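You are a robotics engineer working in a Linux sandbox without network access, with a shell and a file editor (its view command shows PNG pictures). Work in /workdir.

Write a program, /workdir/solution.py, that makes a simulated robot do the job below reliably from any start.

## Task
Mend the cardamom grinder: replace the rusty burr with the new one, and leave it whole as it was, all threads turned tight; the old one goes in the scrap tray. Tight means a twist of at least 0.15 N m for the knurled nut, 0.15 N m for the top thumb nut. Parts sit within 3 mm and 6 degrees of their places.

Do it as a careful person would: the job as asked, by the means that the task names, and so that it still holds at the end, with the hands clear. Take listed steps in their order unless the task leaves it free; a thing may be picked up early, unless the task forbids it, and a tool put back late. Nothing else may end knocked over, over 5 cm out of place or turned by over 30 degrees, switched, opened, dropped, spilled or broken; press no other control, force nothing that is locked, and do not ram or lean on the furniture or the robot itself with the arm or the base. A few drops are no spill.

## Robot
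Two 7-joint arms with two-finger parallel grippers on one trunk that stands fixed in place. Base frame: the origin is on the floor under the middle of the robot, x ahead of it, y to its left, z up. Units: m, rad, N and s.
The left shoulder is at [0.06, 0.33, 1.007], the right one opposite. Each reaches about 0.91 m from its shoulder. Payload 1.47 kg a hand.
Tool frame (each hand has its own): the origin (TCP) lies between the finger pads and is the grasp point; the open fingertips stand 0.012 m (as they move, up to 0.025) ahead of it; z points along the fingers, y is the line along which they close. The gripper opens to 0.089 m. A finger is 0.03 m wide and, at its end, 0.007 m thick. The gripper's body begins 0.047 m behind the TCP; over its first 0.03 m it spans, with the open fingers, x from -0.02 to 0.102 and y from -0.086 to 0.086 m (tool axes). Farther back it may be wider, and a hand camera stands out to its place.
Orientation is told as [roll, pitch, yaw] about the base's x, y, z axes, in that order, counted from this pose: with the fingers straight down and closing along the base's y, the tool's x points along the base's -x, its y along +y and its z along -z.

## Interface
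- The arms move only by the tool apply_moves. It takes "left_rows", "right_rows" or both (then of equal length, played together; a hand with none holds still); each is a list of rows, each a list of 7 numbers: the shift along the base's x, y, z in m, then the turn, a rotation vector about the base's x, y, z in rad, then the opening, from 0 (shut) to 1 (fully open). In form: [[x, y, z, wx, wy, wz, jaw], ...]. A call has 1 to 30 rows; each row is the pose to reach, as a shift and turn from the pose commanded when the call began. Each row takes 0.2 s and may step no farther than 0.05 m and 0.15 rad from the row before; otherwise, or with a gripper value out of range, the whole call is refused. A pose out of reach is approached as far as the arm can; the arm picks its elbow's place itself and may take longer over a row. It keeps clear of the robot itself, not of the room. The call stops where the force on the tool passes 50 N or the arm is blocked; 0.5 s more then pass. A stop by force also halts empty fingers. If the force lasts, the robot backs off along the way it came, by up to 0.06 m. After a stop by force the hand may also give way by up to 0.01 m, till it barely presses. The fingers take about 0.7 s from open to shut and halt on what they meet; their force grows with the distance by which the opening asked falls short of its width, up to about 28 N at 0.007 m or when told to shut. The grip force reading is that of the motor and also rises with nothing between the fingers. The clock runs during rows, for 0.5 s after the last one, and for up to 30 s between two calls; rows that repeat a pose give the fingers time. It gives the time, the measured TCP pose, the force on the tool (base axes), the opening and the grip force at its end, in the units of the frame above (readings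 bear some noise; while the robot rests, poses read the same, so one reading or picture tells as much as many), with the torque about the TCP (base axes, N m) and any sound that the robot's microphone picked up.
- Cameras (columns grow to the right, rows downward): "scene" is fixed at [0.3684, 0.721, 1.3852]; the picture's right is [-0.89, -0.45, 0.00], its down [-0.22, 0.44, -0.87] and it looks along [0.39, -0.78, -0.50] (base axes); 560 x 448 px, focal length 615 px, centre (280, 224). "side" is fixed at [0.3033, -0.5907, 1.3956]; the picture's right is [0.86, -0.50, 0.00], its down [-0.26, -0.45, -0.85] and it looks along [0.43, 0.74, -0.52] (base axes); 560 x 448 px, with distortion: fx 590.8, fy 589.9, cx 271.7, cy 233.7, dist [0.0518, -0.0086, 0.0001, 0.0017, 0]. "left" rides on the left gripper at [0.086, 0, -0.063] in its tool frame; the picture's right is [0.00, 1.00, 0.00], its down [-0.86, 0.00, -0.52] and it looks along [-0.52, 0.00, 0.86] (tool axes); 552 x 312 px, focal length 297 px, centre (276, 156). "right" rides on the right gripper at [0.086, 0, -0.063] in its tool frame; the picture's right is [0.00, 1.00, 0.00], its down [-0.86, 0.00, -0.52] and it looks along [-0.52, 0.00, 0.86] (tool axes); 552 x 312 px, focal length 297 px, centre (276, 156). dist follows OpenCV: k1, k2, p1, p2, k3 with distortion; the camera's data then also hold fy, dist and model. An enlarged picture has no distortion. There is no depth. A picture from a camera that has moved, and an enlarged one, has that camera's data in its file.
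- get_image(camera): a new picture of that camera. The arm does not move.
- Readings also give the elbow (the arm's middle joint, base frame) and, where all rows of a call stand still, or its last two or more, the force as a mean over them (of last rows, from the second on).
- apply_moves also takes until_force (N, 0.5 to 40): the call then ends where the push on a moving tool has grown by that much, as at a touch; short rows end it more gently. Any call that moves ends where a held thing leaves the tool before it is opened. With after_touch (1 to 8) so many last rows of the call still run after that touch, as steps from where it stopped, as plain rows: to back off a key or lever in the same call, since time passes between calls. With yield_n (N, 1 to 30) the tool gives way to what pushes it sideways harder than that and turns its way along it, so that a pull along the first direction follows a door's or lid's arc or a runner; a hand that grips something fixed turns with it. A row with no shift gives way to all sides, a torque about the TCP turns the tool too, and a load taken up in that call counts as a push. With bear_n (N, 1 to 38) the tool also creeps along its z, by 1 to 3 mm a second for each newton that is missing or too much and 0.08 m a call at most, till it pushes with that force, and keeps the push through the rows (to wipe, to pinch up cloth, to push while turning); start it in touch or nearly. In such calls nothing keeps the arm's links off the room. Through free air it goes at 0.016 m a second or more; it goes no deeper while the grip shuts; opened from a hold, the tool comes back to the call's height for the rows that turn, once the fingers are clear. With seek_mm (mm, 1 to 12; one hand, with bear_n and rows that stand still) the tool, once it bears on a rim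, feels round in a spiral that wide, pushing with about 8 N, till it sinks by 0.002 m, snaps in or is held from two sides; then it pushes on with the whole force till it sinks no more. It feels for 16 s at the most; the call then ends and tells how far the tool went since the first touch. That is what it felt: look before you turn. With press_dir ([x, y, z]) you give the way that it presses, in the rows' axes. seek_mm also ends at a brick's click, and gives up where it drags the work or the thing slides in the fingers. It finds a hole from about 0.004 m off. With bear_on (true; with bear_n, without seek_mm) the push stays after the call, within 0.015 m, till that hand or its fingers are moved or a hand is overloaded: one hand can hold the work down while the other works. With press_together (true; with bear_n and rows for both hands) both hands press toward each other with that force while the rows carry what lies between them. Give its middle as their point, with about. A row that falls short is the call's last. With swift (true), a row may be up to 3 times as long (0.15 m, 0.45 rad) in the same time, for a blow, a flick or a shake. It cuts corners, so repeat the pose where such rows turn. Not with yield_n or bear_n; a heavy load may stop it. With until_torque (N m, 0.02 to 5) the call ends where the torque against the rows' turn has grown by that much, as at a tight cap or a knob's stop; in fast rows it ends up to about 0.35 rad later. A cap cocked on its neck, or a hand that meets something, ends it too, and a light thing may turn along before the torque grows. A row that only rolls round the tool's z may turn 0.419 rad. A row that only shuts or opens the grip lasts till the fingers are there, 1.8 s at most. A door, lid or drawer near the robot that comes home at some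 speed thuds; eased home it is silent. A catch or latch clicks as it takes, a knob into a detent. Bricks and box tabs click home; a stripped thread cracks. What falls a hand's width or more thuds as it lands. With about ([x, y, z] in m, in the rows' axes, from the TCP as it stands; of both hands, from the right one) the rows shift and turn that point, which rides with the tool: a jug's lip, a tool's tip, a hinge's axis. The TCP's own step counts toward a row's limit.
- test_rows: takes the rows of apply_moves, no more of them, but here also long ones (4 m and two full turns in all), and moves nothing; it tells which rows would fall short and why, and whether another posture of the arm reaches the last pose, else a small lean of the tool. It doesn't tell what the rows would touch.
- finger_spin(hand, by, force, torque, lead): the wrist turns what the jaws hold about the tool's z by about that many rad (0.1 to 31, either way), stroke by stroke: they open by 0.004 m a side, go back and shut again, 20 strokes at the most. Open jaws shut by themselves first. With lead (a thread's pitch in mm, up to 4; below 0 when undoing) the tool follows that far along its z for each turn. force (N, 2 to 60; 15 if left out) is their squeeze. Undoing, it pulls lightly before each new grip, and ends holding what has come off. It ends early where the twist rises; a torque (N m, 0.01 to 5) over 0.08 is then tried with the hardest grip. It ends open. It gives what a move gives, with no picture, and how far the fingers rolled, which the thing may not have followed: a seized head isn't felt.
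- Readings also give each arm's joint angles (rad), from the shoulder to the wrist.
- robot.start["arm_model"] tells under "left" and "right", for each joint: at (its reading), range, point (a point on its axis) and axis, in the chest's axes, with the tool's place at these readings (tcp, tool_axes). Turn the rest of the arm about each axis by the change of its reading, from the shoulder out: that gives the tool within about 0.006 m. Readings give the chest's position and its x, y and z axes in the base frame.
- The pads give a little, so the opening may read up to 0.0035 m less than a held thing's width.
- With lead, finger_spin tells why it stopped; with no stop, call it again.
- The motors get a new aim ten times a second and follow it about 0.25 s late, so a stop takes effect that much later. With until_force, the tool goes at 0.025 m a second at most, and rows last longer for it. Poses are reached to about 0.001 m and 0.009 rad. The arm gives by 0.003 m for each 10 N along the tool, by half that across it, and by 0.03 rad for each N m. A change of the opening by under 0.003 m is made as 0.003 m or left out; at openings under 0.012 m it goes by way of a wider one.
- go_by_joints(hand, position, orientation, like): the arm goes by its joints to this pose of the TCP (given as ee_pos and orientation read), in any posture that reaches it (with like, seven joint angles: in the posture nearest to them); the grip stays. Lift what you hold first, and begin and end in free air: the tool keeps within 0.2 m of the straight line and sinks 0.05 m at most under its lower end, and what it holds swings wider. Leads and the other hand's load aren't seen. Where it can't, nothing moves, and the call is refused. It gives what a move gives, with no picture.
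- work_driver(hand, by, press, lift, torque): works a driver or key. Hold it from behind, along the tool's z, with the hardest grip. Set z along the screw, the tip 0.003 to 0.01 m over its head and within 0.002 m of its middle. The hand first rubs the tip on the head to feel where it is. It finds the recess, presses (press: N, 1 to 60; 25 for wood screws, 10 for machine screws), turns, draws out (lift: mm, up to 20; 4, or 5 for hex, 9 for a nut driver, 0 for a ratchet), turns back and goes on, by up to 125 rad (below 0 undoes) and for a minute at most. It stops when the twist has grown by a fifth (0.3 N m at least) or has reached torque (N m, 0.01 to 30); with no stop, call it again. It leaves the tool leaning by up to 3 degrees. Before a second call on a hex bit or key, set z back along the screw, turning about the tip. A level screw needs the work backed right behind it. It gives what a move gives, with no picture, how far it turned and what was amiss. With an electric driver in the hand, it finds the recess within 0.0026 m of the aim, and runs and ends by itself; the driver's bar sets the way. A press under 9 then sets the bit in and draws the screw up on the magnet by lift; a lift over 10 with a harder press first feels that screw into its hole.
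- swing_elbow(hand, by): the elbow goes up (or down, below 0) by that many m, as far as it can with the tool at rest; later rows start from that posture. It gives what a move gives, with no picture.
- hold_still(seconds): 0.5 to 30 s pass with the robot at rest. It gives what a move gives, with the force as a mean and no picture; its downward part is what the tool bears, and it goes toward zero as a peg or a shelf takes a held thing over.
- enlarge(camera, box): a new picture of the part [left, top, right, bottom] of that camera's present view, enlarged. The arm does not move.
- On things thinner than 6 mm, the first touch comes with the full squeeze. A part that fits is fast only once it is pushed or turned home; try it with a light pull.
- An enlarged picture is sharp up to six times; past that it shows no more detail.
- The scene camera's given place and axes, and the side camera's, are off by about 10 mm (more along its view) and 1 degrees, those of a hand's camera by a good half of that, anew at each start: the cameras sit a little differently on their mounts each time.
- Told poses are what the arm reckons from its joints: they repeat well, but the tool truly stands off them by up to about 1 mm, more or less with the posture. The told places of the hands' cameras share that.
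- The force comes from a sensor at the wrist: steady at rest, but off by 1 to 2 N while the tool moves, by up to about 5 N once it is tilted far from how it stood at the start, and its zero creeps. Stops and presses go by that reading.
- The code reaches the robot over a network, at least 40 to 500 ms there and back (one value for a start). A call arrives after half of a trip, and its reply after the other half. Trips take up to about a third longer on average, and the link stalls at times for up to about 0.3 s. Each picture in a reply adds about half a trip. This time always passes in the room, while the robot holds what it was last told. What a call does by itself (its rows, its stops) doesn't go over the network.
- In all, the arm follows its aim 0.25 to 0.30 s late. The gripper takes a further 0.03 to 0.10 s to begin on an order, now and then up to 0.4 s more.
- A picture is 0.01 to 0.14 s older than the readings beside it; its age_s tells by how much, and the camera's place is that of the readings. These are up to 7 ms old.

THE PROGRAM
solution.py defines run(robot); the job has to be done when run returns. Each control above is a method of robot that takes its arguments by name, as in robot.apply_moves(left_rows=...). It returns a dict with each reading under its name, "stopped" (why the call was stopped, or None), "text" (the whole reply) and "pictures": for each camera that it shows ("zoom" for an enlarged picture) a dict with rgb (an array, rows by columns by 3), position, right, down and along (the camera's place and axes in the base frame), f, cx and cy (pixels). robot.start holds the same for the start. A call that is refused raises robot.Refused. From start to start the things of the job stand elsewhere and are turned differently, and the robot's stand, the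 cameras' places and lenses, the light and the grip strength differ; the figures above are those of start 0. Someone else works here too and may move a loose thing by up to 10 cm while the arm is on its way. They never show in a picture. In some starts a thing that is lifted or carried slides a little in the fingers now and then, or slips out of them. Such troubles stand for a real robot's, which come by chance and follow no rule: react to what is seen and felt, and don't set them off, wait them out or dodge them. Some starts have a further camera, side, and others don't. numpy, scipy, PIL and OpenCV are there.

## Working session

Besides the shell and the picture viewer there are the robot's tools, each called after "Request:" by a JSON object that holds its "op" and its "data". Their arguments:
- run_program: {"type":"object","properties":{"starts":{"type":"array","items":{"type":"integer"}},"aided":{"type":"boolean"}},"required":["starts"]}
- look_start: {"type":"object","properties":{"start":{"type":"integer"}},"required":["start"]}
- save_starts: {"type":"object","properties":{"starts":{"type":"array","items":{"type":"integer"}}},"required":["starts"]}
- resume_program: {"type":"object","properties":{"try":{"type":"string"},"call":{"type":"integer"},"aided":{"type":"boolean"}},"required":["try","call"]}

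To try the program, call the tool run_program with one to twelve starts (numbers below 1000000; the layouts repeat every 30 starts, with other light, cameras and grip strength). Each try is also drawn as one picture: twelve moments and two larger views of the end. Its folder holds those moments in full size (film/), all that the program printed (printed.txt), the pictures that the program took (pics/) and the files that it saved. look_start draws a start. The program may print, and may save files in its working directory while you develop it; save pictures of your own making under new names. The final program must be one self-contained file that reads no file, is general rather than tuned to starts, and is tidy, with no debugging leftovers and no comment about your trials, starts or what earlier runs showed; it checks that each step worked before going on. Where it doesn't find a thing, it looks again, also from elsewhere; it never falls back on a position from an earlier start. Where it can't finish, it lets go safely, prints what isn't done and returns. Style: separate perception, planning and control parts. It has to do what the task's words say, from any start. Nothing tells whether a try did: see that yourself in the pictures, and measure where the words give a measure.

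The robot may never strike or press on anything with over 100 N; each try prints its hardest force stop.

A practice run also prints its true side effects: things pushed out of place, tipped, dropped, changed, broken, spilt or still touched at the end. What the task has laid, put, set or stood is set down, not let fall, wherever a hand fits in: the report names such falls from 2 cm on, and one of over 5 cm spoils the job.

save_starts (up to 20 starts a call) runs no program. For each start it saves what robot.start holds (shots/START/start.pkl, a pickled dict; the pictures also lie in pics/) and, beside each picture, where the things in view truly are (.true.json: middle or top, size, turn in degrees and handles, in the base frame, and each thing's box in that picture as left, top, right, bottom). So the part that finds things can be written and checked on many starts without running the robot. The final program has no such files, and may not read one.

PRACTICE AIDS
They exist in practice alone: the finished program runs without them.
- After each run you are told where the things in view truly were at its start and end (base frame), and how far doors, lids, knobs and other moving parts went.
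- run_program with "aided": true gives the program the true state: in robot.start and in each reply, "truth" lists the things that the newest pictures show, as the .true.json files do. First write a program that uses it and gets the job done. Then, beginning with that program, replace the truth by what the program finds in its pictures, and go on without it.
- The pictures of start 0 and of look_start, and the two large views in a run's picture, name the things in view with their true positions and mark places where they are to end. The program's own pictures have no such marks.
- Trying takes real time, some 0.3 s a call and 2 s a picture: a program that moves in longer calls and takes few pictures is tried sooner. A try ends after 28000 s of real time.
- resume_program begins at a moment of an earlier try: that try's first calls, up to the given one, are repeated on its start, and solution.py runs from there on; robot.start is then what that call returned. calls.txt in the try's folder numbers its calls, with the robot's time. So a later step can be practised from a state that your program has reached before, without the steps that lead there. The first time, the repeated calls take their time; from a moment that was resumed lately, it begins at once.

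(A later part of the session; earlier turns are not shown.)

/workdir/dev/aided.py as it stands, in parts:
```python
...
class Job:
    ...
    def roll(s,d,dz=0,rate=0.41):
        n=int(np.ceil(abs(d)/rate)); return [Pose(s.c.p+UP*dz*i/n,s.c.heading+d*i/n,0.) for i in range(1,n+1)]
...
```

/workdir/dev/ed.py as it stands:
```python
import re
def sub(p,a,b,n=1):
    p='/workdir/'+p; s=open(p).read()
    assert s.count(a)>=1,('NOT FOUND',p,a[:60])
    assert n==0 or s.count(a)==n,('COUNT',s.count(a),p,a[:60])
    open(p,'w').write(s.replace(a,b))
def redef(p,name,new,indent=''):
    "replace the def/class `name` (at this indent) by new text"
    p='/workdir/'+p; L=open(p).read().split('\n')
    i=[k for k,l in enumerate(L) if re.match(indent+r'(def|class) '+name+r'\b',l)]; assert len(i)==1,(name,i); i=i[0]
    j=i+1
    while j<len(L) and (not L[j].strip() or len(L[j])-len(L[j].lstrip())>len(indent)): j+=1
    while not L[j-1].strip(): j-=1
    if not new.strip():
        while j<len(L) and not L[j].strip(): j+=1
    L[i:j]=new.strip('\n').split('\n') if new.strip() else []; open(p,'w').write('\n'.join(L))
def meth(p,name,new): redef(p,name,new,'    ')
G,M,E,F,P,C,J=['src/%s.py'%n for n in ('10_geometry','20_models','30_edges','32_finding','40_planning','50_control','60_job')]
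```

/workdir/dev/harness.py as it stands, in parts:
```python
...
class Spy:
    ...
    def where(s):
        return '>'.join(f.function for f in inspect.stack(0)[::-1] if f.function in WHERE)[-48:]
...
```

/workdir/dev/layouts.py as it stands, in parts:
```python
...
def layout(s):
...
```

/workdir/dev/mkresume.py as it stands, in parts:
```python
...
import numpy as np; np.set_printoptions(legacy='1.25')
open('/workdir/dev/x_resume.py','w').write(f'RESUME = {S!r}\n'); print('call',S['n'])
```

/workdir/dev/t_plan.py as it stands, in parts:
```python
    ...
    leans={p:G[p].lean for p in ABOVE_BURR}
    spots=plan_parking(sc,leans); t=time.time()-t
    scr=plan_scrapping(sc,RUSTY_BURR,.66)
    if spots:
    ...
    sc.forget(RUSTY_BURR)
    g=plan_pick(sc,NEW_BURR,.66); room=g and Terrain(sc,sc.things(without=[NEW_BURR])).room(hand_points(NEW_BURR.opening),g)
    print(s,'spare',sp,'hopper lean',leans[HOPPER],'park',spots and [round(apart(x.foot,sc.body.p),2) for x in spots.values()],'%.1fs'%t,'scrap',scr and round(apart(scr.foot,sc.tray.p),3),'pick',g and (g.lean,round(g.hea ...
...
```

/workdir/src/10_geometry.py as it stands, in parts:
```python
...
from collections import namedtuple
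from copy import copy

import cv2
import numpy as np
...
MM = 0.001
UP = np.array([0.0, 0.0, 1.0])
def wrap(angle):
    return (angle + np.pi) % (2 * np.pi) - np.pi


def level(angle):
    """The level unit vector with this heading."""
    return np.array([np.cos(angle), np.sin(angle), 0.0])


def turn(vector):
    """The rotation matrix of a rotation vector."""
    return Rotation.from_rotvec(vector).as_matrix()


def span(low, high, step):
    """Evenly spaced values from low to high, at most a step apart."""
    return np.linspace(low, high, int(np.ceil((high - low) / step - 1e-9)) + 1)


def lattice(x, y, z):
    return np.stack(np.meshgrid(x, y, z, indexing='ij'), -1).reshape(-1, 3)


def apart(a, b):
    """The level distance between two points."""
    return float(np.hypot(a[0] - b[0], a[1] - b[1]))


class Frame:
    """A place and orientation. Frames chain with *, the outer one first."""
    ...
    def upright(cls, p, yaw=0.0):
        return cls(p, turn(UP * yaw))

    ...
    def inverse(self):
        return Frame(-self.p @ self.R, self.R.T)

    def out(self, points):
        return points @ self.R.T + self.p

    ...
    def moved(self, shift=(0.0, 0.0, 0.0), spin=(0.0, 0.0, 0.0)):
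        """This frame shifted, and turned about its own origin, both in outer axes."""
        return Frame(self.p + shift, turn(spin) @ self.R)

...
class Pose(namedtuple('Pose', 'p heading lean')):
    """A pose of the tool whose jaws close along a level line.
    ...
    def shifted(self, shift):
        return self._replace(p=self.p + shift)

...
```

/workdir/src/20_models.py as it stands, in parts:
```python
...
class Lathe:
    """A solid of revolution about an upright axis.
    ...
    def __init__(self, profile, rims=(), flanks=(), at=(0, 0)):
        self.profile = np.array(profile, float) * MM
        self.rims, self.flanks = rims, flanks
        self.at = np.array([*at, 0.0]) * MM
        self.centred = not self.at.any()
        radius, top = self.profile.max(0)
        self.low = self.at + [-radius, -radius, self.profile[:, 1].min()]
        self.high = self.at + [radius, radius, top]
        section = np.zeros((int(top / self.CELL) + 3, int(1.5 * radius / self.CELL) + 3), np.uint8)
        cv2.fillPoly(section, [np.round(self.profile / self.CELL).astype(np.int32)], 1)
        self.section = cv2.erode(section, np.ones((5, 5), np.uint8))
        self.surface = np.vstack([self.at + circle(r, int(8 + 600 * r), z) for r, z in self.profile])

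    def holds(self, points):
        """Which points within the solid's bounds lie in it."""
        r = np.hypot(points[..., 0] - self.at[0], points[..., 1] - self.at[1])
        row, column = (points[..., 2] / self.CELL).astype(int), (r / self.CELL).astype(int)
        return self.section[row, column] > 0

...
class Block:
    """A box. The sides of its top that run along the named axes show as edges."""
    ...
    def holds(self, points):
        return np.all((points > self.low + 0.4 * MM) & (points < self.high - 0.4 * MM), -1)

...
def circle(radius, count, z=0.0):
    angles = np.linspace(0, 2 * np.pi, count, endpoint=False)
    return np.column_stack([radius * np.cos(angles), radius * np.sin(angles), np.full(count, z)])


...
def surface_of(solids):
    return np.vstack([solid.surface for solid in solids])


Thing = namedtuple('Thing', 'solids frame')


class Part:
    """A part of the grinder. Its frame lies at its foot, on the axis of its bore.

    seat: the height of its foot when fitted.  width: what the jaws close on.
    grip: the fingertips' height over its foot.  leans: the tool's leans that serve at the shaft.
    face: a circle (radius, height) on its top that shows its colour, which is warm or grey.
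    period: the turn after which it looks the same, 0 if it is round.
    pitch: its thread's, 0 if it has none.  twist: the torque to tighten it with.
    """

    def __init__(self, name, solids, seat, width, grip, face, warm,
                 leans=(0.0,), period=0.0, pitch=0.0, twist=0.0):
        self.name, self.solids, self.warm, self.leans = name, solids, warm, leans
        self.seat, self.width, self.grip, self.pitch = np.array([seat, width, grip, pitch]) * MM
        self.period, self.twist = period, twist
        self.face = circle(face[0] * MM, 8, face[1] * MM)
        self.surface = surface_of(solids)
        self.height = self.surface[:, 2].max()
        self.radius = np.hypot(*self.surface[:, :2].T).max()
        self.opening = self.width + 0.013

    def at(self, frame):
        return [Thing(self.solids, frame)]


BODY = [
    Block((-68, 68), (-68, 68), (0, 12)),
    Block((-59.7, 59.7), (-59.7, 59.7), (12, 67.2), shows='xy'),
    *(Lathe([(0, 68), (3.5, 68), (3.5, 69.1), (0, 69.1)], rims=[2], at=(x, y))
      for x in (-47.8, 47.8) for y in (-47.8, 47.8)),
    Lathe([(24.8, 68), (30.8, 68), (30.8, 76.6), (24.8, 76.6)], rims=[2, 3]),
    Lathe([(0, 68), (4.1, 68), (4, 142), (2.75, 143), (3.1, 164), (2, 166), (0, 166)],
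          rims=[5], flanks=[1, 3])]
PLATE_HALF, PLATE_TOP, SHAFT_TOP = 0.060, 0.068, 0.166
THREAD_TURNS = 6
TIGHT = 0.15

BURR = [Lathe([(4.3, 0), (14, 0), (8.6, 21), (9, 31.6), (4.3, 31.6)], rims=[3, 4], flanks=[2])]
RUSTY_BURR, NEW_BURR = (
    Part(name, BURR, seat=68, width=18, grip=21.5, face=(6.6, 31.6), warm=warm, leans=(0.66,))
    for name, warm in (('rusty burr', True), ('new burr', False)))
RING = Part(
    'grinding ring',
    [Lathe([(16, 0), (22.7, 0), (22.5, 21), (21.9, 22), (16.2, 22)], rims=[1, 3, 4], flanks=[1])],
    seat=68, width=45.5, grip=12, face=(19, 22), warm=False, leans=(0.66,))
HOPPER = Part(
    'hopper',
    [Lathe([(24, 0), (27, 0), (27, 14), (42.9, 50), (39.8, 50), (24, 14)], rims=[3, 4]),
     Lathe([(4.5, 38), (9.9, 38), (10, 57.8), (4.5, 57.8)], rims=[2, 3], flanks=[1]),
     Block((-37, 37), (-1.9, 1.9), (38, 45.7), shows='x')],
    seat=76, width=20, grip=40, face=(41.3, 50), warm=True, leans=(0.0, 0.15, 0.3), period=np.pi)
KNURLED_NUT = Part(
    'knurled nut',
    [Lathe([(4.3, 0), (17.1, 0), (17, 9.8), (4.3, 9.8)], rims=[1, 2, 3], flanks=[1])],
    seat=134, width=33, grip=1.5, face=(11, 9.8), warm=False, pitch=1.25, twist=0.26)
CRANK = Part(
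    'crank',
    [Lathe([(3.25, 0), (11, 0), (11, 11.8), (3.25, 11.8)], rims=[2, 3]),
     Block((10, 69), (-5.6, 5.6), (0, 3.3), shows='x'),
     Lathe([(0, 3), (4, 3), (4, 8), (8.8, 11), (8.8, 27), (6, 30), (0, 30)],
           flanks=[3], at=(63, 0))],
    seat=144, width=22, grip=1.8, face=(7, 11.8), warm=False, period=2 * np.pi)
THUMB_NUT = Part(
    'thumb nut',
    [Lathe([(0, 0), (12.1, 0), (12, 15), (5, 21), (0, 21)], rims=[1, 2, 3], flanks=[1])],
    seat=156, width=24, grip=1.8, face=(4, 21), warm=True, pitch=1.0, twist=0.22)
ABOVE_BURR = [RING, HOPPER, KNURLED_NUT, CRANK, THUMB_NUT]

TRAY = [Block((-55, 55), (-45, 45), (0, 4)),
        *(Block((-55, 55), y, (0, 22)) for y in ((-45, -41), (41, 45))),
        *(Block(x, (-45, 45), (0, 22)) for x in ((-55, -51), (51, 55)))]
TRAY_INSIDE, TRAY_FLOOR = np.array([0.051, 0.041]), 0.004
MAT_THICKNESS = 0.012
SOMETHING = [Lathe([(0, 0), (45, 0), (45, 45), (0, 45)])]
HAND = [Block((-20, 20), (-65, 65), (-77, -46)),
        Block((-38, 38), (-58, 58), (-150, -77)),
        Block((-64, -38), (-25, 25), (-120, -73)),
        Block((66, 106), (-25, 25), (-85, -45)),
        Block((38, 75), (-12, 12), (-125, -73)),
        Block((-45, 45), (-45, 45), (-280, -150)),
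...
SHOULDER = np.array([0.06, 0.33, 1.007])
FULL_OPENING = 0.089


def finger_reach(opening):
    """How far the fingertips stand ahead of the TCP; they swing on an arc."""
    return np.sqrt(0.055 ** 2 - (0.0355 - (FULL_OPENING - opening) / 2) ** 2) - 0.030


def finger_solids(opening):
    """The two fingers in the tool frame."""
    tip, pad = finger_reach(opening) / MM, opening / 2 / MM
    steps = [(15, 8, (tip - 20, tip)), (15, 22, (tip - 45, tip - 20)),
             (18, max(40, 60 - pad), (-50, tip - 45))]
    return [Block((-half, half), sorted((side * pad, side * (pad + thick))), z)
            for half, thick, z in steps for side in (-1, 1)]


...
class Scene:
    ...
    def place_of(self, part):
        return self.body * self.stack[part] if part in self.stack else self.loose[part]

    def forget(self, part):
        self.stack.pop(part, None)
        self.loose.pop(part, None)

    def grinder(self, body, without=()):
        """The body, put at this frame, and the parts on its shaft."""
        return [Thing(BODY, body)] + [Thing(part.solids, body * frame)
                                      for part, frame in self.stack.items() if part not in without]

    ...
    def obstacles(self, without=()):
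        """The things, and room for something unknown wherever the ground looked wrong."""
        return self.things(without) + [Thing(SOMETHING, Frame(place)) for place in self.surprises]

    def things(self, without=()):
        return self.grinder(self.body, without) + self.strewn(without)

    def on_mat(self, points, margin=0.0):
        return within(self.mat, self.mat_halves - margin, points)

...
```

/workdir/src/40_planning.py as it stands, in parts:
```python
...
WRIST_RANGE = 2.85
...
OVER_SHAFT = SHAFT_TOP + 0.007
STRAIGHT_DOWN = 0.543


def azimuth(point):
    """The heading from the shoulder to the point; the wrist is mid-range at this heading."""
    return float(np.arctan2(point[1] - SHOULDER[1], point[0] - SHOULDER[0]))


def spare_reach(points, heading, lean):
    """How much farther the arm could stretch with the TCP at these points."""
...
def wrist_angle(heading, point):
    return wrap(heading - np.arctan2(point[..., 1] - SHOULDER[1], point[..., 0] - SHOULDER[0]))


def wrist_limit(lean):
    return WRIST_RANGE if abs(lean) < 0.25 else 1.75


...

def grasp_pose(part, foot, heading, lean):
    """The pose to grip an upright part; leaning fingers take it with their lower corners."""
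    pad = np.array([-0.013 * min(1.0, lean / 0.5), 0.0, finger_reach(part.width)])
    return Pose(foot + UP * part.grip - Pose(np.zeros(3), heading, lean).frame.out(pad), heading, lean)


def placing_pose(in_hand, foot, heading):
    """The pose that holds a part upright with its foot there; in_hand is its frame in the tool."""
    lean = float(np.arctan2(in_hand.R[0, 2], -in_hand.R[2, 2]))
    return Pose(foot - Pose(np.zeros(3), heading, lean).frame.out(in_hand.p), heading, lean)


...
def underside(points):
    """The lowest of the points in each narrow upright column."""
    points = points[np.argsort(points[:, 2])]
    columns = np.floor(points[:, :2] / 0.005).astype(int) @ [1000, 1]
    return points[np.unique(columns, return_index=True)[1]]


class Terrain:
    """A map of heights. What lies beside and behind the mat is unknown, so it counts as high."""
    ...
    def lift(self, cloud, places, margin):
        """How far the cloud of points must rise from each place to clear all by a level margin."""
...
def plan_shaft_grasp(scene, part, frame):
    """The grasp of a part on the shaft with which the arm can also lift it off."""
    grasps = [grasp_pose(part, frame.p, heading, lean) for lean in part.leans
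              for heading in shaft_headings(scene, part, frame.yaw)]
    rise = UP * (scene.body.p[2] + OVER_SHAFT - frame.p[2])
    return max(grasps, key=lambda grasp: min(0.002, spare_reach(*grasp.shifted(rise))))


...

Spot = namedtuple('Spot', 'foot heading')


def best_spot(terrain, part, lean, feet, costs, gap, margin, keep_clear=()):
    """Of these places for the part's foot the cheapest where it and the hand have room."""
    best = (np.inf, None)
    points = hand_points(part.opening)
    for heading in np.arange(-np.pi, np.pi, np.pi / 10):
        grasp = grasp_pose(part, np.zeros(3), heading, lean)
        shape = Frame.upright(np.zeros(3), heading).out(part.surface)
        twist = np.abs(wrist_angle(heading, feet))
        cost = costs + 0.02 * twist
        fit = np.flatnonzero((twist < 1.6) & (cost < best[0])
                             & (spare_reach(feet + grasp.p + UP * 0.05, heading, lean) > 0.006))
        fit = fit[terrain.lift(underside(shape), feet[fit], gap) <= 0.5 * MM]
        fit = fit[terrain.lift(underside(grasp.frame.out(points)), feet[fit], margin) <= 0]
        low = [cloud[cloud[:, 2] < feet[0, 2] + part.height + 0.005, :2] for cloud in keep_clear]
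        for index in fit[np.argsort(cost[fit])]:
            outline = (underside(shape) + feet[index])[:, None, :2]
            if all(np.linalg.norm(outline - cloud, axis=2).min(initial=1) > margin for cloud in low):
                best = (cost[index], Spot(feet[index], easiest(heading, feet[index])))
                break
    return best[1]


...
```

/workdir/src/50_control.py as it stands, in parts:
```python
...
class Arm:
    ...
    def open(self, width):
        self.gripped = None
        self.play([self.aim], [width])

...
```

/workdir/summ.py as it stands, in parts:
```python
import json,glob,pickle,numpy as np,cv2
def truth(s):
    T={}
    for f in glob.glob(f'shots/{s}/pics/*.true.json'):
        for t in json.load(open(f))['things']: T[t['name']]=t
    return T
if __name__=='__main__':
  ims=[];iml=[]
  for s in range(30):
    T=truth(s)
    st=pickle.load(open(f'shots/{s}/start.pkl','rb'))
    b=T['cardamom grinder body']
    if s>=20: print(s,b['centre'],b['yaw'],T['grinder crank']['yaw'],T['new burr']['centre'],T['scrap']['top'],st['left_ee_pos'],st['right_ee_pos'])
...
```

```bash
cd /workdir && cp -r src /tmp/src_016
cat > /tmp/e1.py <<'E'
import sys; sys.path.insert(0,'/workdir/dev')
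from ed import *
sub(M,"""        self.surface = np.vstack([self.at + circle(r, int(8 + 600 * r), z) for r, z in self.profile])
""","""        line = [a + (b - a) * share for a, b in zip(self.profile, np.roll(self.profile, -1, 0))
                for share in span(0, 1, 0.008 / np.linalg.norm(b - a))[:-1]]
        self.surface = np.vstack([self.at + circle(r, int(8 + 600 * r), z) for r, z in line])
""")
sub(M,"""Thing = namedtuple('Thing', 'solids frame')
""","""Thing = namedtuple('Thing', 'solids frame')
Handle = namedtuple('Handle', 'x low high width')
""")
redef(M,'Part','''
class Part:
    """A part of the grinder. Its frame lies at its foot, on the axis of its bore.

    seat: the height of its foot when fitted.  leans: the tool's leans that serve at the shaft.
    handles: the cylinders on it that the jaws can close on; the first one serves at the shaft.
    face: a circle (radius, height) on its top that shows its colour, which is warm or grey.
    tumbles: its turns about x in which it may come to rest after a fall.
    period: the turn after which it looks the same, 0 if it is round.
    pitch: its thread's, 0 if it has none.  twist: the torque to tighten it with.
    """

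    def __init__(self, name, solids, seat, handles, face, warm,
                 leans=(0.0,), tumbles=(), period=0.0, pitch=0.0, twist=0.0):
        self.name, self.solids, self.warm, self.leans = name, solids, warm, leans
        self.seat, self.pitch, self.period, self.twist = seat * MM, pitch * MM, period, twist
        self.handles = [Handle(*handle) for handle in np.array(handles) * MM]
        self.grip, self.width = self.handles[0].low, self.handles[0].width
        self.opening = self.width + SLACK
        self.face = circle(face[0] * MM, 8, face[1] * MM)
        self.surface = surface_of(solids)
        self.height = self.surface[:, 2].max()
        self.radius = np.hypot(*self.surface[:, :2].T).max()
        self.tumbles = [self.lying(turn(spin)) for spin in np.radians(tumbles)]

    def at(self, frame):
        return [Thing(self.solids, frame)]

    def lying(self, R):
        """Its frame when it lies, turned thus, on the ground over the origin."""
        middle = R[:, 2] * self.height / 2
        return Frame((*-middle[:2], -(self.surface @ R[2]).min()), R)

    def middle(self, frame):
        return frame.out(UP * self.height / 2)
''')
sub(M,"""    tumbles: its turns about x in which it may come to rest after a fall.
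""","""    tumbles: the turns (rotation vectors in degrees) in which it may lie after a fall.
""")
sub(M,"""TIGHT = 0.15
""","""TIGHT = 0.15
SLACK = 0.013
""")
s=open('/workdir/'+M).read()
a=s.index("BURR = [Lathe"); b=s.index("ABOVE_BURR =")
s=s[:a]+'''BURR = [Lathe([(4.3, 0), (14, 0), (8.6, 21), (9, 31.6), (4.3, 31.6)], rims=[3, 4], flanks=[2])]
RUSTY_BURR, NEW_BURR = (
    Part(name, BURR, seat=68, handles=[(0, 20.3, 31.6, 18)], face=(6.6, 31.6), warm=warm,
         leans=(0.66,), tumbles=[(99, 0, 0), (180, 0, 0)])
    for name, warm in (('rusty burr', True), ('new burr', False)))
RING = Part(
    'grinding ring',
    [Lathe([(16, 0), (22.7, 0), (22.5, 21), (21.9, 22), (16.2, 22)], rims=[1, 3, 4], flanks=[1])],
    seat=68, handles=[(0, 10.8, 22, 45.5)], face=(19, 22), warm=False, leans=(0.66,),
    tumbles=[(90, 0, 0)])
HOPPER = Part(
    'hopper',
    [Lathe([(24, 0), (27, 0), (27, 14), (42.9, 50), (39.8, 50), (24, 14)], rims=[3, 4]),
     Lathe([(4.5, 38), (9.9, 38), (10, 57.8), (4.5, 57.8)], rims=[2, 3], flanks=[1]),
     Block((-37, 37), (-1.9, 1.9), (38, 45.7), shows='x')],
    seat=76, handles=[(0, 40, 57.8, 20), (0, 47, 57.8, 20)], face=(41.3, 50), warm=True,
    leans=(0.0, 0.15, 0.3), period=np.pi)
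KNURLED_NUT = Part(
    'knurled nut',
    [Lathe([(4.3, 0), (17.1, 0), (17, 9.8), (4.3, 9.8)], rims=[1, 2, 3], flanks=[1])],
    seat=134, handles=[(0, 1.5, 9.8, 33)], face=(11, 9.8), warm=False, tumbles=[(90, 0, 0)],
    pitch=1.25, twist=0.24)
CRANK = Part(
    'crank',
    [Lathe([(3.25, 0), (11, 0), (11, 11.8), (3.25, 11.8)], rims=[2, 3]),
     Block((10, 69), (-5.6, 5.6), (0, 3.3), shows='x'),
     Lathe([(0, 3), (4, 3), (4, 8), (8.8, 11), (8.8, 27), (6, 30), (0, 30)],
           flanks=[3], at=(63, 0))],
    seat=144, handles=[(0, 1.8, 11.8, 22), (0, 4.5, 11.8, 22), (63, 11, 27, 17.6)],
    face=(7, 11.8), warm=False, tumbles=[(90, 0, 0), (-90, 0, 0)], period=2 * np.pi)
THUMB_NUT = Part(
    'thumb nut',
    [Lathe([(0, 0), (12.1, 0), (12, 15), (5, 21), (0, 21)], rims=[1, 2, 3], flanks=[1])],
    seat=156, handles=[(0, 1.8, 15, 24)], face=(4, 21), warm=True, tumbles=[(90, 0, 0)],
    pitch=1.0, twist=0.22)
'''+s[b:]
open('/workdir/'+M,'w').write(s)
sub(M,"for spin in np.radians(tumbles)]","for spin in np.radians(tumbles)]")

# ---- planning
redef(P,'grasp_pose','''
def pinch(point, width, heading, lean):
    """The pose that has the fingertips round an upright line, their lowest corners at this point."""
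    tool = Pose(np.zeros(3), heading, lean).frame
    pad = tool.out(np.array([-0.013 * np.clip(lean / 0.5, -1, 1), 0.0, finger_reach(width)]))
    pad[2] = -finger_reach(width) * np.cos(lean) - FINGER_HALF * abs(np.sin(lean))
    return Pose(point - pad, heading, lean)


def grasp_pose(part, foot, heading, lean):
    """The pose to grip an upright part as the shaft needs it."""
    return pinch(foot + UP * part.grip, part.width, heading, lean)
''')
redef(P,'placing_pose','''
class Load(namedtuple('Load', 'part in_hand width')):
    """A part between the jaws: its frame in the tool's, and the width that they close on."""

    @classmethod
    def usual(cls, part, lean):
        return cls(part, grasp_pose(part, np.zeros(3), 0.0, lean).frame.inverse(), part.width)

    @property
    def upright_lean(self):
        return float(np.arctan2(self.in_hand.R[0, 2], -self.in_hand.R[2, 2]))

    @property
    def lean(self):
        """The lean that holds it about upright or, if the hand has none for that, on its side."""
        wanted = self.upright_lean
        if abs(wanted - np.clip(wanted, *LEANS)) > 0.6:
            wanted -= np.sign(wanted) * np.pi / 2
        return float(np.clip(wanted, *LEANS))

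    @property
    def askew(self):
        """Its yaw from the tool's heading."""
        return (self.pose(np.zeros(3), 0.0).frame * self.in_hand).yaw if self.part.period else 0.0

    @property
    def points(self):
        return np.vstack([hand_points(self.width), self.in_hand.out(self.part.surface)])

    def pose(self, foot, heading):
        """The pose that has the part's foot there."""
        pose = Pose(np.zeros(3), heading, self.lean)
        return pose.shifted(foot - pose.frame.out(self.in_hand.p))

    def resting_pose(self, place, heading):
        """The pose in which the part, or else the hand, touches the ground at this place."""
        pose = self.pose(place, heading)
        return pose.shifted(UP * (place[2] - pose.frame.out(self.points)[:, 2].min()))
''')
sub(P,"STRAIGHT_DOWN = 0.543\n","STRAIGHT_DOWN = 0.543\nLEANS = (-0.3, 1.0)\n")
sub(M,"FULL_OPENING = 0.089\n","FULL_OPENING = 0.089\nFINGER_HALF = 0.015\n")
redef(P,'plan_pick','''
def ways_to_grip(part, frame, lean):
    """Poses that have a handle of a loose part between the jaws, each with that handle."""
    axis, ground = frame.R[:, 2], frame.out(part.surface)[:, 2].min()
    for handle in part.handles:
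        if abs(axis[2]) > 0.9:
            headings = frame.yaw + np.arange(-12, 12) * np.pi / 12
            heights, depth = [handle.low if axis[2] > 0 else handle.high], 0.0
        else:
            headings = np.arctan2(axis[1], axis[0]) + np.array([0, np.pi])
            heights, depth = span(handle.low, handle.high + 0.012, 0.004), 0.012
        for height in heights:
            point = frame.out(np.array([handle.x, 0, height]))
            point[2] = max(point[2] - depth, ground + 1.5 * MM)
            for twist in wrist_angle(headings, point):
                heading = azimuth(point) + np.clip(twist, -WRIST_RANGE, WRIST_RANGE)
                for any_lean in {lean, -0.3, 0.0, 0.15, 0.3, 0.45, 0.66, 0.85}:
                    if abs(heading - azimuth(point)) <= wrist_limit(any_lean):
                        yield pinch(point, handle.width, heading, any_lean), handle


def purchase(load, handle):
    """The length of the handle that the pads cover; 0 if the fingers foul the rest of the part."""
    surface = load.in_hand.out(load.part.surface)
    for opening in (handle.width + 0.004, handle.width + SLACK):
        if any(solid.holds(surface).any() for solid in HAND + finger_solids(opening)):
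            return 0.0
    x, _, z = load.in_hand.out(lattice([handle.x], [0], span(handle.low, handle.high, MM))).T
    return MM * np.count_nonzero((np.abs(x) < FINGER_HALF) & (z < finger_reach(handle.width)))


Pick = namedtuple('Pick', 'pose width usual')


def plan_pick(scene, part, lean):
    """The best grasp of a loose part: the usual one with this lean, if that can be had.

    Its heading is the part's yaw, if that serves, so that the part goes back as it came.
    """
    frame, choices = scene.loose[part], []
    for pose, handle in ways_to_grip(part, frame, lean):
        load = Load(part, pose.frame.inverse() * frame, handle.width)
        covered = spare_reach(*pose.shifted(UP * 0.02)) > 0.002 and purchase(load, handle)
        if covered < 0.005:
            continue
        askew = abs(wrap(pose.heading - frame.yaw))
        usual = (handle is part.handles[0] and pose.lean == lean and frame.tilt < 0.2
                 and not (part.period and np.sin(askew) > 0.3))
        landing = load.resting_pose(np.zeros(3), 0.0).frame * load.in_hand
        fall = landing.out(part.surface)[:, 2].min()
        merit = (0.012 * usual + 0.5 * min(covered, 0.008) - 0.015 * landing.tilt - fall
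                 - 0.001 * abs(pose.heading - azimuth(pose.p)) - 0.002 * askew * (frame.tilt < 0.2)
                 - 0.01 * np.sin(askew) * bool(part.period) - 0.002 * abs(pose.lean - lean))
        choices.append((merit, Pick(pose, handle.width, usual)))
    for known in (0.05, 0.09, 0.15, 0.25):
        terrain = Terrain(scene, scene.obstacles(without=[part]), known)
        best_merit, best = -np.inf, None
        for merit, pick in sorted(choices, key=lambda choice: -choice[0]):
            if merit + 0.010 > best_merit:
                room = min(0.010, terrain.room(hand_points(pick.width + SLACK), pick.pose))
                if room > 0 and merit + room > best_merit:
                    best_merit, best = merit + room, pick
        if best:
            return best
    return None
''')
redef(P,'best_spot','''
def best_spot(terrain, loads, feet, costs, gap, margin, keep_clear=()):
    """Of these places the cheapest where the part has room, and the hand too in each of its holds."""
    best_cost, best = np.inf, None
    part = loads[0].part
    low = [cloud[cloud[:, 2] < feet[0, 2] + part.height + 0.005, :2] for cloud in keep_clear]
    for yaw in np.arange(-np.pi, np.pi, np.pi / 10):
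        cost, hands = costs, []
        for load in loads:
            pose = load.resting_pose(np.zeros(3), yaw - load.askew)
            twist = np.abs(wrist_angle(pose.heading, feet))
            easy = ((twist < wrist_limit(pose.lean) - 0.2)
                    & (spare_reach(feet + pose.p + UP * 0.05, pose.heading, pose.lean) > 0.006))
            cost = np.where(easy, cost + 0.02 * twist, np.inf)
            hands.append(underside(pose.frame.out(hand_points(load.width + SLACK))))
        shape = underside(Frame.upright(np.zeros(3), yaw).out(part.surface))
        fit = np.flatnonzero(cost < best_cost)
        for cloud, clearance in [(shape, gap)] + [(hand, margin) for hand in hands]:
            fit = fit[terrain.lift(cloud, feet[fit], clearance) <= 0.5 * MM]
        for index in fit[np.argsort(cost[fit])]:
            outline = (shape + feet[index])[:, None, :2]
            if all(np.linalg.norm(outline - cloud, axis=2).min(initial=1) > margin for cloud in low):
                best_cost, best = cost[index], Spot(feet[index], yaw)
                break
    return best
''')
sub(P,"Spot = namedtuple('Spot', 'foot heading')","Spot = namedtuple('Spot', 'foot yaw')")
redef(P,'plan_parking','''
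def plan_parking(scene, held, leans):
    """A spot on the mat for the held part, which leaves room for the others that leans lists.

    At each spot there is room for the hand to grip the part with its lean.
    """
    feet = scene.mat.out(lattice(*(span(-h, h, 0.01) for h in scene.mat_halves), [0.0]))
    keep_clear = []
    if NEW_BURR in scene.loose:
        stripped = copy(scene)
        stripped.stack = {}
        pick = plan_pick(stripped, NEW_BURR, NEW_BURR.leans[0])
        keep_clear += [underside(pick.pose.frame.out(hand_points(NEW_BURR.opening)))] if pick else []
    for gap, margin in ((0.030, 0.014), (0.022, 0.010), (0.014, 0.008), (0.008, 0.004)):
        spots, parked, hands = {}, [], list(keep_clear)
        for part in sorted(leans, key=lambda part: -part.width - part.radius):
            gone = [other for other in leans if other.seat >= part.seat]
            terrain = Terrain(scene, scene.obstacles(without=gone) + parked)
            inner = feet[scene.on_mat(feet, gap + min(part.radius, 0.03))]
            far = np.maximum(0, np.linalg.norm((inner - SHOULDER)[:, :2], axis=1) - 0.66)
            costs = np.linalg.norm(inner - scene.body.p, axis=1) + 0.5 * far
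            loads = [held] * (part is held.part) + [Load.usual(part, leans[part])]
            spot = spots[part] = best_spot(terrain, loads, inner, costs, gap, margin, hands)
            if spot is None:
                break
            parked += part.at(Frame.upright(*spot))
            grasp = grasp_pose(part, *spot, leans[part])
            hands.append(underside(grasp.frame.out(hand_points(part.opening))))
        else:
            return spots[held.part]
    return None
''')
redef(P,'plan_scrapping','''
def plan_scrapping(scene, held):
    """A spot for the held part in the tray."""
    across = span(-0.024, 0.024, 0.006)
    feet = scene.tray.out(lattice(across, across, [TRAY_FLOOR]))
    costs = 3 * np.linalg.norm(feet - scene.tray.p, axis=1)
    terrain = Terrain(scene, scene.obstacles())
    spots = (best_spot(terrain, [held], feet, costs, 0.008, margin) for margin in (0.010, 0.004))
    return next((spot for spot in spots if spot), None)
''')
redef(P,'hand_points','''
@lru_cache(maxsize=64)
def hand_points(opening):
    return surface_of(HAND + finger_solids(opening))
''')
sub(M,"def finger_solids(opening):","@lru_cache(maxsize=64)\ndef finger_solids(opening):")
sub(G,"from copy import copy\n","from copy import copy\nfrom functools import lru_cache\n")
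E
python3 /tmp/e1.py && cat > dev/t_mc.py <<'E'
from layouts import *
import time,collections
rng=np.random.default_rng(int(sys.argv[2]) if len(sys.argv)>2 else 0); mode=sys.argv[1]
def wl(sc,p): return plan_shaft_grasp(sc,p,sc.place_of(p)).lean
def parked(s):
    sc=layout(s); sc.loose[NEW_BURR]=Frame.upright(sc.loose[NEW_BURR].p,-.5)
    leans={p:wl(sc,p) for p in [RUSTY_BURR,*ABOVE_BURR]}; leans[NEW_BURR]=.66; st=dict(sc.stack)
    for p in reversed(ABOVE_BURR):
        sc.forget(p); l={q:leans[q] for q in sc.stack if q is not RUSTY_BURR}
        x=plan_parking(sc,Load.usual(p,leans[p]),{**l,p:leans[p]}); assert x,(s,p.name)
        sc.loose[p]=Frame.upright(*x)
    sc.forget(RUSTY_BURR); x=plan_scrapping(sc,Load.usual(RUSTY_BURR,.66)); assert x,s
    sc.loose[RUSTY_BURR]=Frame.upright(*x); st[NEW_BURR]=st.pop(RUSTY_BURR)
    return sc,leans,st
C=collections.Counter(); t0=time.time()
for s in range(30):
    sc,leans,st=parked(s)
    for p in (NEW_BURR,*ABOVE_BURR):
        f0=sc.loose[p]; pk=plan_pick(sc,p,leans[p]); C[p.name,'as parked',pk and pk.usual]+=1
        for k in range(3):
            T=Terrain(sc,sc.things(without=[p]))
            for _ in range(100):
                d=level(rng.uniform(0,7))*rng.uniform(.03,.1); f=f0.moved(d,UP*rng.uniform(-.6,.6))
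                if mode=='lie':
                    if not p.tumbles: break
                    f=Frame.upright(f.p,rng.uniform(0,7))*p.tumbles[rng.integers(len(p.tumbles))]
                pts=f.out(p.surface)
                if sc.on_mat(pts).all() and T.lift(pts-f.p,f.p,.010)<=1e-4: break
            if mode=='lie' and not p.tumbles: continue
            sc.loose[p]=f; n=0
            while n<4:
                pk=plan_pick(sc,p,leans[p]); n+=1
                if pk is None: n='nopick%d'%n; break
                if pk.usual: break
                ld=Load(p,pk.pose.frame.inverse()*sc.loose[p],pk.width); sc.forget(p); x=plan_parking(sc,ld,{p:leans[p]})
                if x is None: n='nopark'; break
                g=ld.resting_pose(x.foot,x.yaw-ld.askew).frame*ld.in_hand
                if g.tilt<.62: sc.loose[p]=Frame.upright(*x)
                else:
                    ax=g.R[:,2]; sc.loose[p]=Frame.upright(x.foot,np.arctan2(ax[1],ax[0])+np.pi/2)*p.tumbles[0]
            C[p.name,mode,n]+=1
            if isinstance(n,str): print(s,p.name,n,(f.p-sc.body.p)[:2]*100,'dist %.2f'%apart(f.p,SHOULDER),'tilt %.0f'%np.degrees(f.tilt))
        sc.forget(p); sc.stack[p]=st[p]
for k in sorted(C,key=str): print(k,C[k])
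print(time.time()-t0)
E
cd dev && python3 t_mc.py move
```

```text
2 new burr nopick1 [-1.78 -8.39] dist 0.67 tilt 0
2 new burr nopick1 [ 11.04 -13.44] dist 0.80 tilt 0
7 new burr nopick1 [ -1.23 -24.93] dist 0.69 tilt 0
8 knurled nut nopick1 [7.35 6.95] dist 0.72 tilt 0
12 knurled nut nopick1 [  3.57 -10.33] dist 0.72 tilt 0
12 knurled nut nopick1 [ 6.23 -7.98] dist 0.73 tilt 0
12 knurled nut nopick1 [  4.48 -10.36] dist 0.73 tilt 0
19 new burr nopick1 [0.69 6.66] dist 0.61 tilt 0
21 new burr nopick1 [ 1.63 -5.1 ] dist 0.68 tilt 0
22 new burr nopick1 [  6.45 -18.17] dist 0.80 tilt 0
23 new burr nopick1 [-0.96 -4.55] dist 0.60 tilt 0
24 thumb nut nopick1 [ 7.31 -7.22] dist 0.70 tilt 0
26 thumb nut nopick1 [10.14 -0.79] dist 0.69 tilt 0
26 thumb nut nopick1 [ 9.27 -3.76] dist 0.69 tilt 0
28 new burr nopick1 [ 11.28 -18.35] dist 0.78 tilt 0
('crank', 'as parked', True) 30
('crank', 'move', 1) 65
('crank', 'move', 2) 25
('grinding ring', 'as parked', True) 30
('grinding ring', 'move', 1) 82
('grinding ring', 'move', 2) 8
('hopper', 'as parked', True) 30
('hopper', 'move', 1) 61
('hopper', 'move', 2) 29
('knurled nut', 'as parked', True) 30
('knurled nut', 'move', 'nopick1') 4
('knurled nut', 'move', 1) 59
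('knurled nut', 'move', 2) 27
('new burr', 'as parked', False) 2
('new burr', 'as parked', True) 28
('new burr', 'move', 'nopick1') 8
('new burr', 'move', 1) 70
('new burr', 'move', 2) 12
('thumb nut', 'as parked', True) 30
('thumb nut', 'move', 'nopick1') 3
('thumb nut', 'move', 1) 66
('thumb nut', 'move', 2) 21
261.09481287002563
```

```bash
cd /workdir && sed -i 's/Frame.upright(sc.loose\[NEW_BURR\].p,-.5)/Frame.upright((*sc.loose[NEW_BURR].p[:2],.737),-.5)/; s/C\[p.name,.as parked.,pk and pk.usual\]+=1/C[p.name,"as parked",pk and pk.usual]+=1; (pk and pk.usual) or print(s,p.name,"AS PARKED",pk and pk.pose,(f0.p-sc.body.p)[:2]*100,apart(f0.p,SHOULDER))/' dev/t_mc.py && sed -i 's/{lean, -0.3, 0.0, 0.15/{lean, -0.3, -0.15, 0.0, 0.15/' src/40_planning.py && cd dev && python3 t_mc.py lie > /tmp/lie.txt; grep -v '^(' /tmp/lie.txt | head -50; grep '^(' /tmp/lie.txt
```

```text
1 new burr AS PARKED Pose(p=array([0.79, 0.07, 0.79]), heading=np.float64(-0.5), lean=0.45) [12.8 -2.5] 0.7758614567047394
1 new burr nopick1 [14.36 -4.33] dist 0.80 tilt 99
1 new burr nopick1 [15.84 -0.78] dist 0.80 tilt 180
1 new burr nopick1 [17.5   4.93] dist 0.80 tilt 99
1 grinding ring nopick1 [16.97 -7.77] dist 0.83 tilt 90
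1 grinding ring nopick1 [ 15.78 -11.77] dist 0.84 tilt 90
1 knurled nut nopick1 [ -4.19 -23.99] dist 0.74 tilt 90
1 crank nopick2 [-4.47 10.72] dist 0.57 tilt 90
2 new burr nopick1 [  6.46 -16.5 ] dist 0.78 tilt 180
2 new burr nopick1 [  7.94 -22.68] dist 0.82 tilt 99
2 new burr nopick1 [  3.57 -10.88] dist 0.73 tilt 180
2 grinding ring nopick1 [  6.64 -15.41] dist 0.77 tilt 90
3 new burr nopick1 [-16.58 -13.09] dist 0.53 tilt 180
3 new burr nopick1 [-11.9  -13.43] dist 0.58 tilt 99
3 thumb nut nopick1 [ -8.21 -18.48] dist 0.63 tilt 90
4 new burr AS PARKED Pose(p=array([0.8 , 0.16, 0.79]), heading=np.float64(-0.5), lean=0.45) [12.2  2.2] 0.7645972796184931
4 new burr nopick1 [15.44 -0.42] dist 0.80 tilt 99
4 grinding ring nopick1 [14.94 17.17] dist 0.77 tilt 90
5 new burr nopick1 [ -8.34 -12.61] dist 0.67 tilt 180
5 grinding ring nopick1 [-10.8   -1.35] dist 0.60 tilt 90
5 knurled nut nopick1 [ 8.87 15.28] dist 0.75 tilt 90
5 knurled nut nopick1 [ 0.79 10.84] dist 0.67 tilt 90
6 new burr nopick1 [-15.5 -11.4] dist 0.53 tilt 180
6 new burr nopick1 [-7.75 -8.75] dist 0.59 tilt 180
6 new burr nopick1 [-11.58 -10.25] dist 0.56 tilt 180
7 new burr nopick1 [-10.49 -15.67] dist 0.56 tilt 180
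7 new burr nopick1 [-8.01 -8.24] dist 0.54 tilt 99
7 new burr nopick1 [-10.84 -18.8 ] dist 0.57 tilt 180
7 knurled nut nopick1 [  1.88 -10.22] dist 0.64 tilt 90
8 new burr nopick1 [-12.14 -25.92] dist 0.68 tilt 180
8 grinding ring nopick1 [  3.02 -10.49] dist 0.73 tilt 90
8 knurled nut nopick1 [7.59 7.25] dist 0.72 tilt 90
9 new burr nopick1 [-17.48  -1.76] dist 0.49 tilt 180
9 new burr nopick1 [-8.49 -8.75] dist 0.60 tilt 99
9 grinding ring nopick1 [-12.19  -0.85] dist 0.54 tilt 90
10 new burr nopick1 [-13.85 -24.02] dist 0.67 tilt 180
10 new burr nopick1 [ -6.67 -24.9 ] dist 0.73 tilt 180
11 new burr nopick1 [  3.5  -11.08] dist 0.70 tilt 180
11 new burr nopick1 [ -3.56 -11.34] dist 0.63 tilt 99
12 new burr nopick1 [  9.47 -17.45] dist 0.80 tilt 180
12 new burr nopick1 [  4.05 -10.38] dist 0.72 tilt 180
12 new burr nopick1 [ 7.35 -9.28] dist 0.75 tilt 99
12 grinding ring nopick1 [  6.55 -12.79] dist 0.75 tilt 90
12 knurled nut nopick1 [  7.21 -10.4 ] dist 0.75 tilt 90
12 knurled nut nopick1 [ 5.48 -8.46] dist 0.73 tilt 90
14 new burr nopick1 [-10.43 -18.07] dist 0.62 tilt 180
15 new burr nopick1 [ -5.02 -18.36] dist 0.66 tilt 180
16 new burr nopick1 [ -8.98 -10.52] dist 0.64 tilt 180
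16 new burr nopick1 [ -7.08 -22.73] dist 0.72 tilt 180
16 new burr nopick1 [  4.62 -11.88] dist 0.76 tilt 99
('crank', 'as parked', True) 30
('crank', 'lie', 'nopick1') 1
('crank', 'lie', 'nopick2') 2
('crank', 'lie', 2) 68
('crank', 'lie', 3) 18
('crank', 'lie', 4) 1
('grinding ring', 'as parked', True) 30
('grinding ring', 'lie', 'nopark') 2
('grinding ring', 'lie', 'nopick1') 16
('grinding ring', 'lie', 2) 49
('grinding ring', 'lie', 3) 15
('grinding ring', 'lie', 4) 8
('hopper', 'as parked', True) 30
('knurled nut', 'as parked', True) 30
('knurled nut', 'lie', 'nopick1') 9
('knurled nut', 'lie', 2) 61
('knurled nut', 'lie', 3) 18
('knurled nut', 'lie', 4) 2
('new burr', 'as parked', False) 2
('new burr', 'as parked', True) 28
('new burr', 'lie', 'nopick1') 56
('new burr', 'lie', 2) 19
('new burr', 'lie', 3) 8
('new burr', 'lie', 4) 7
('thumb nut', 'as parked', True) 30
('thumb nut', 'lie', 'nopick1') 6
('thumb nut', 'lie', 2) 60
('thumb nut', 'lie', 3) 23
('thumb nut', 'lie', 4) 1
```

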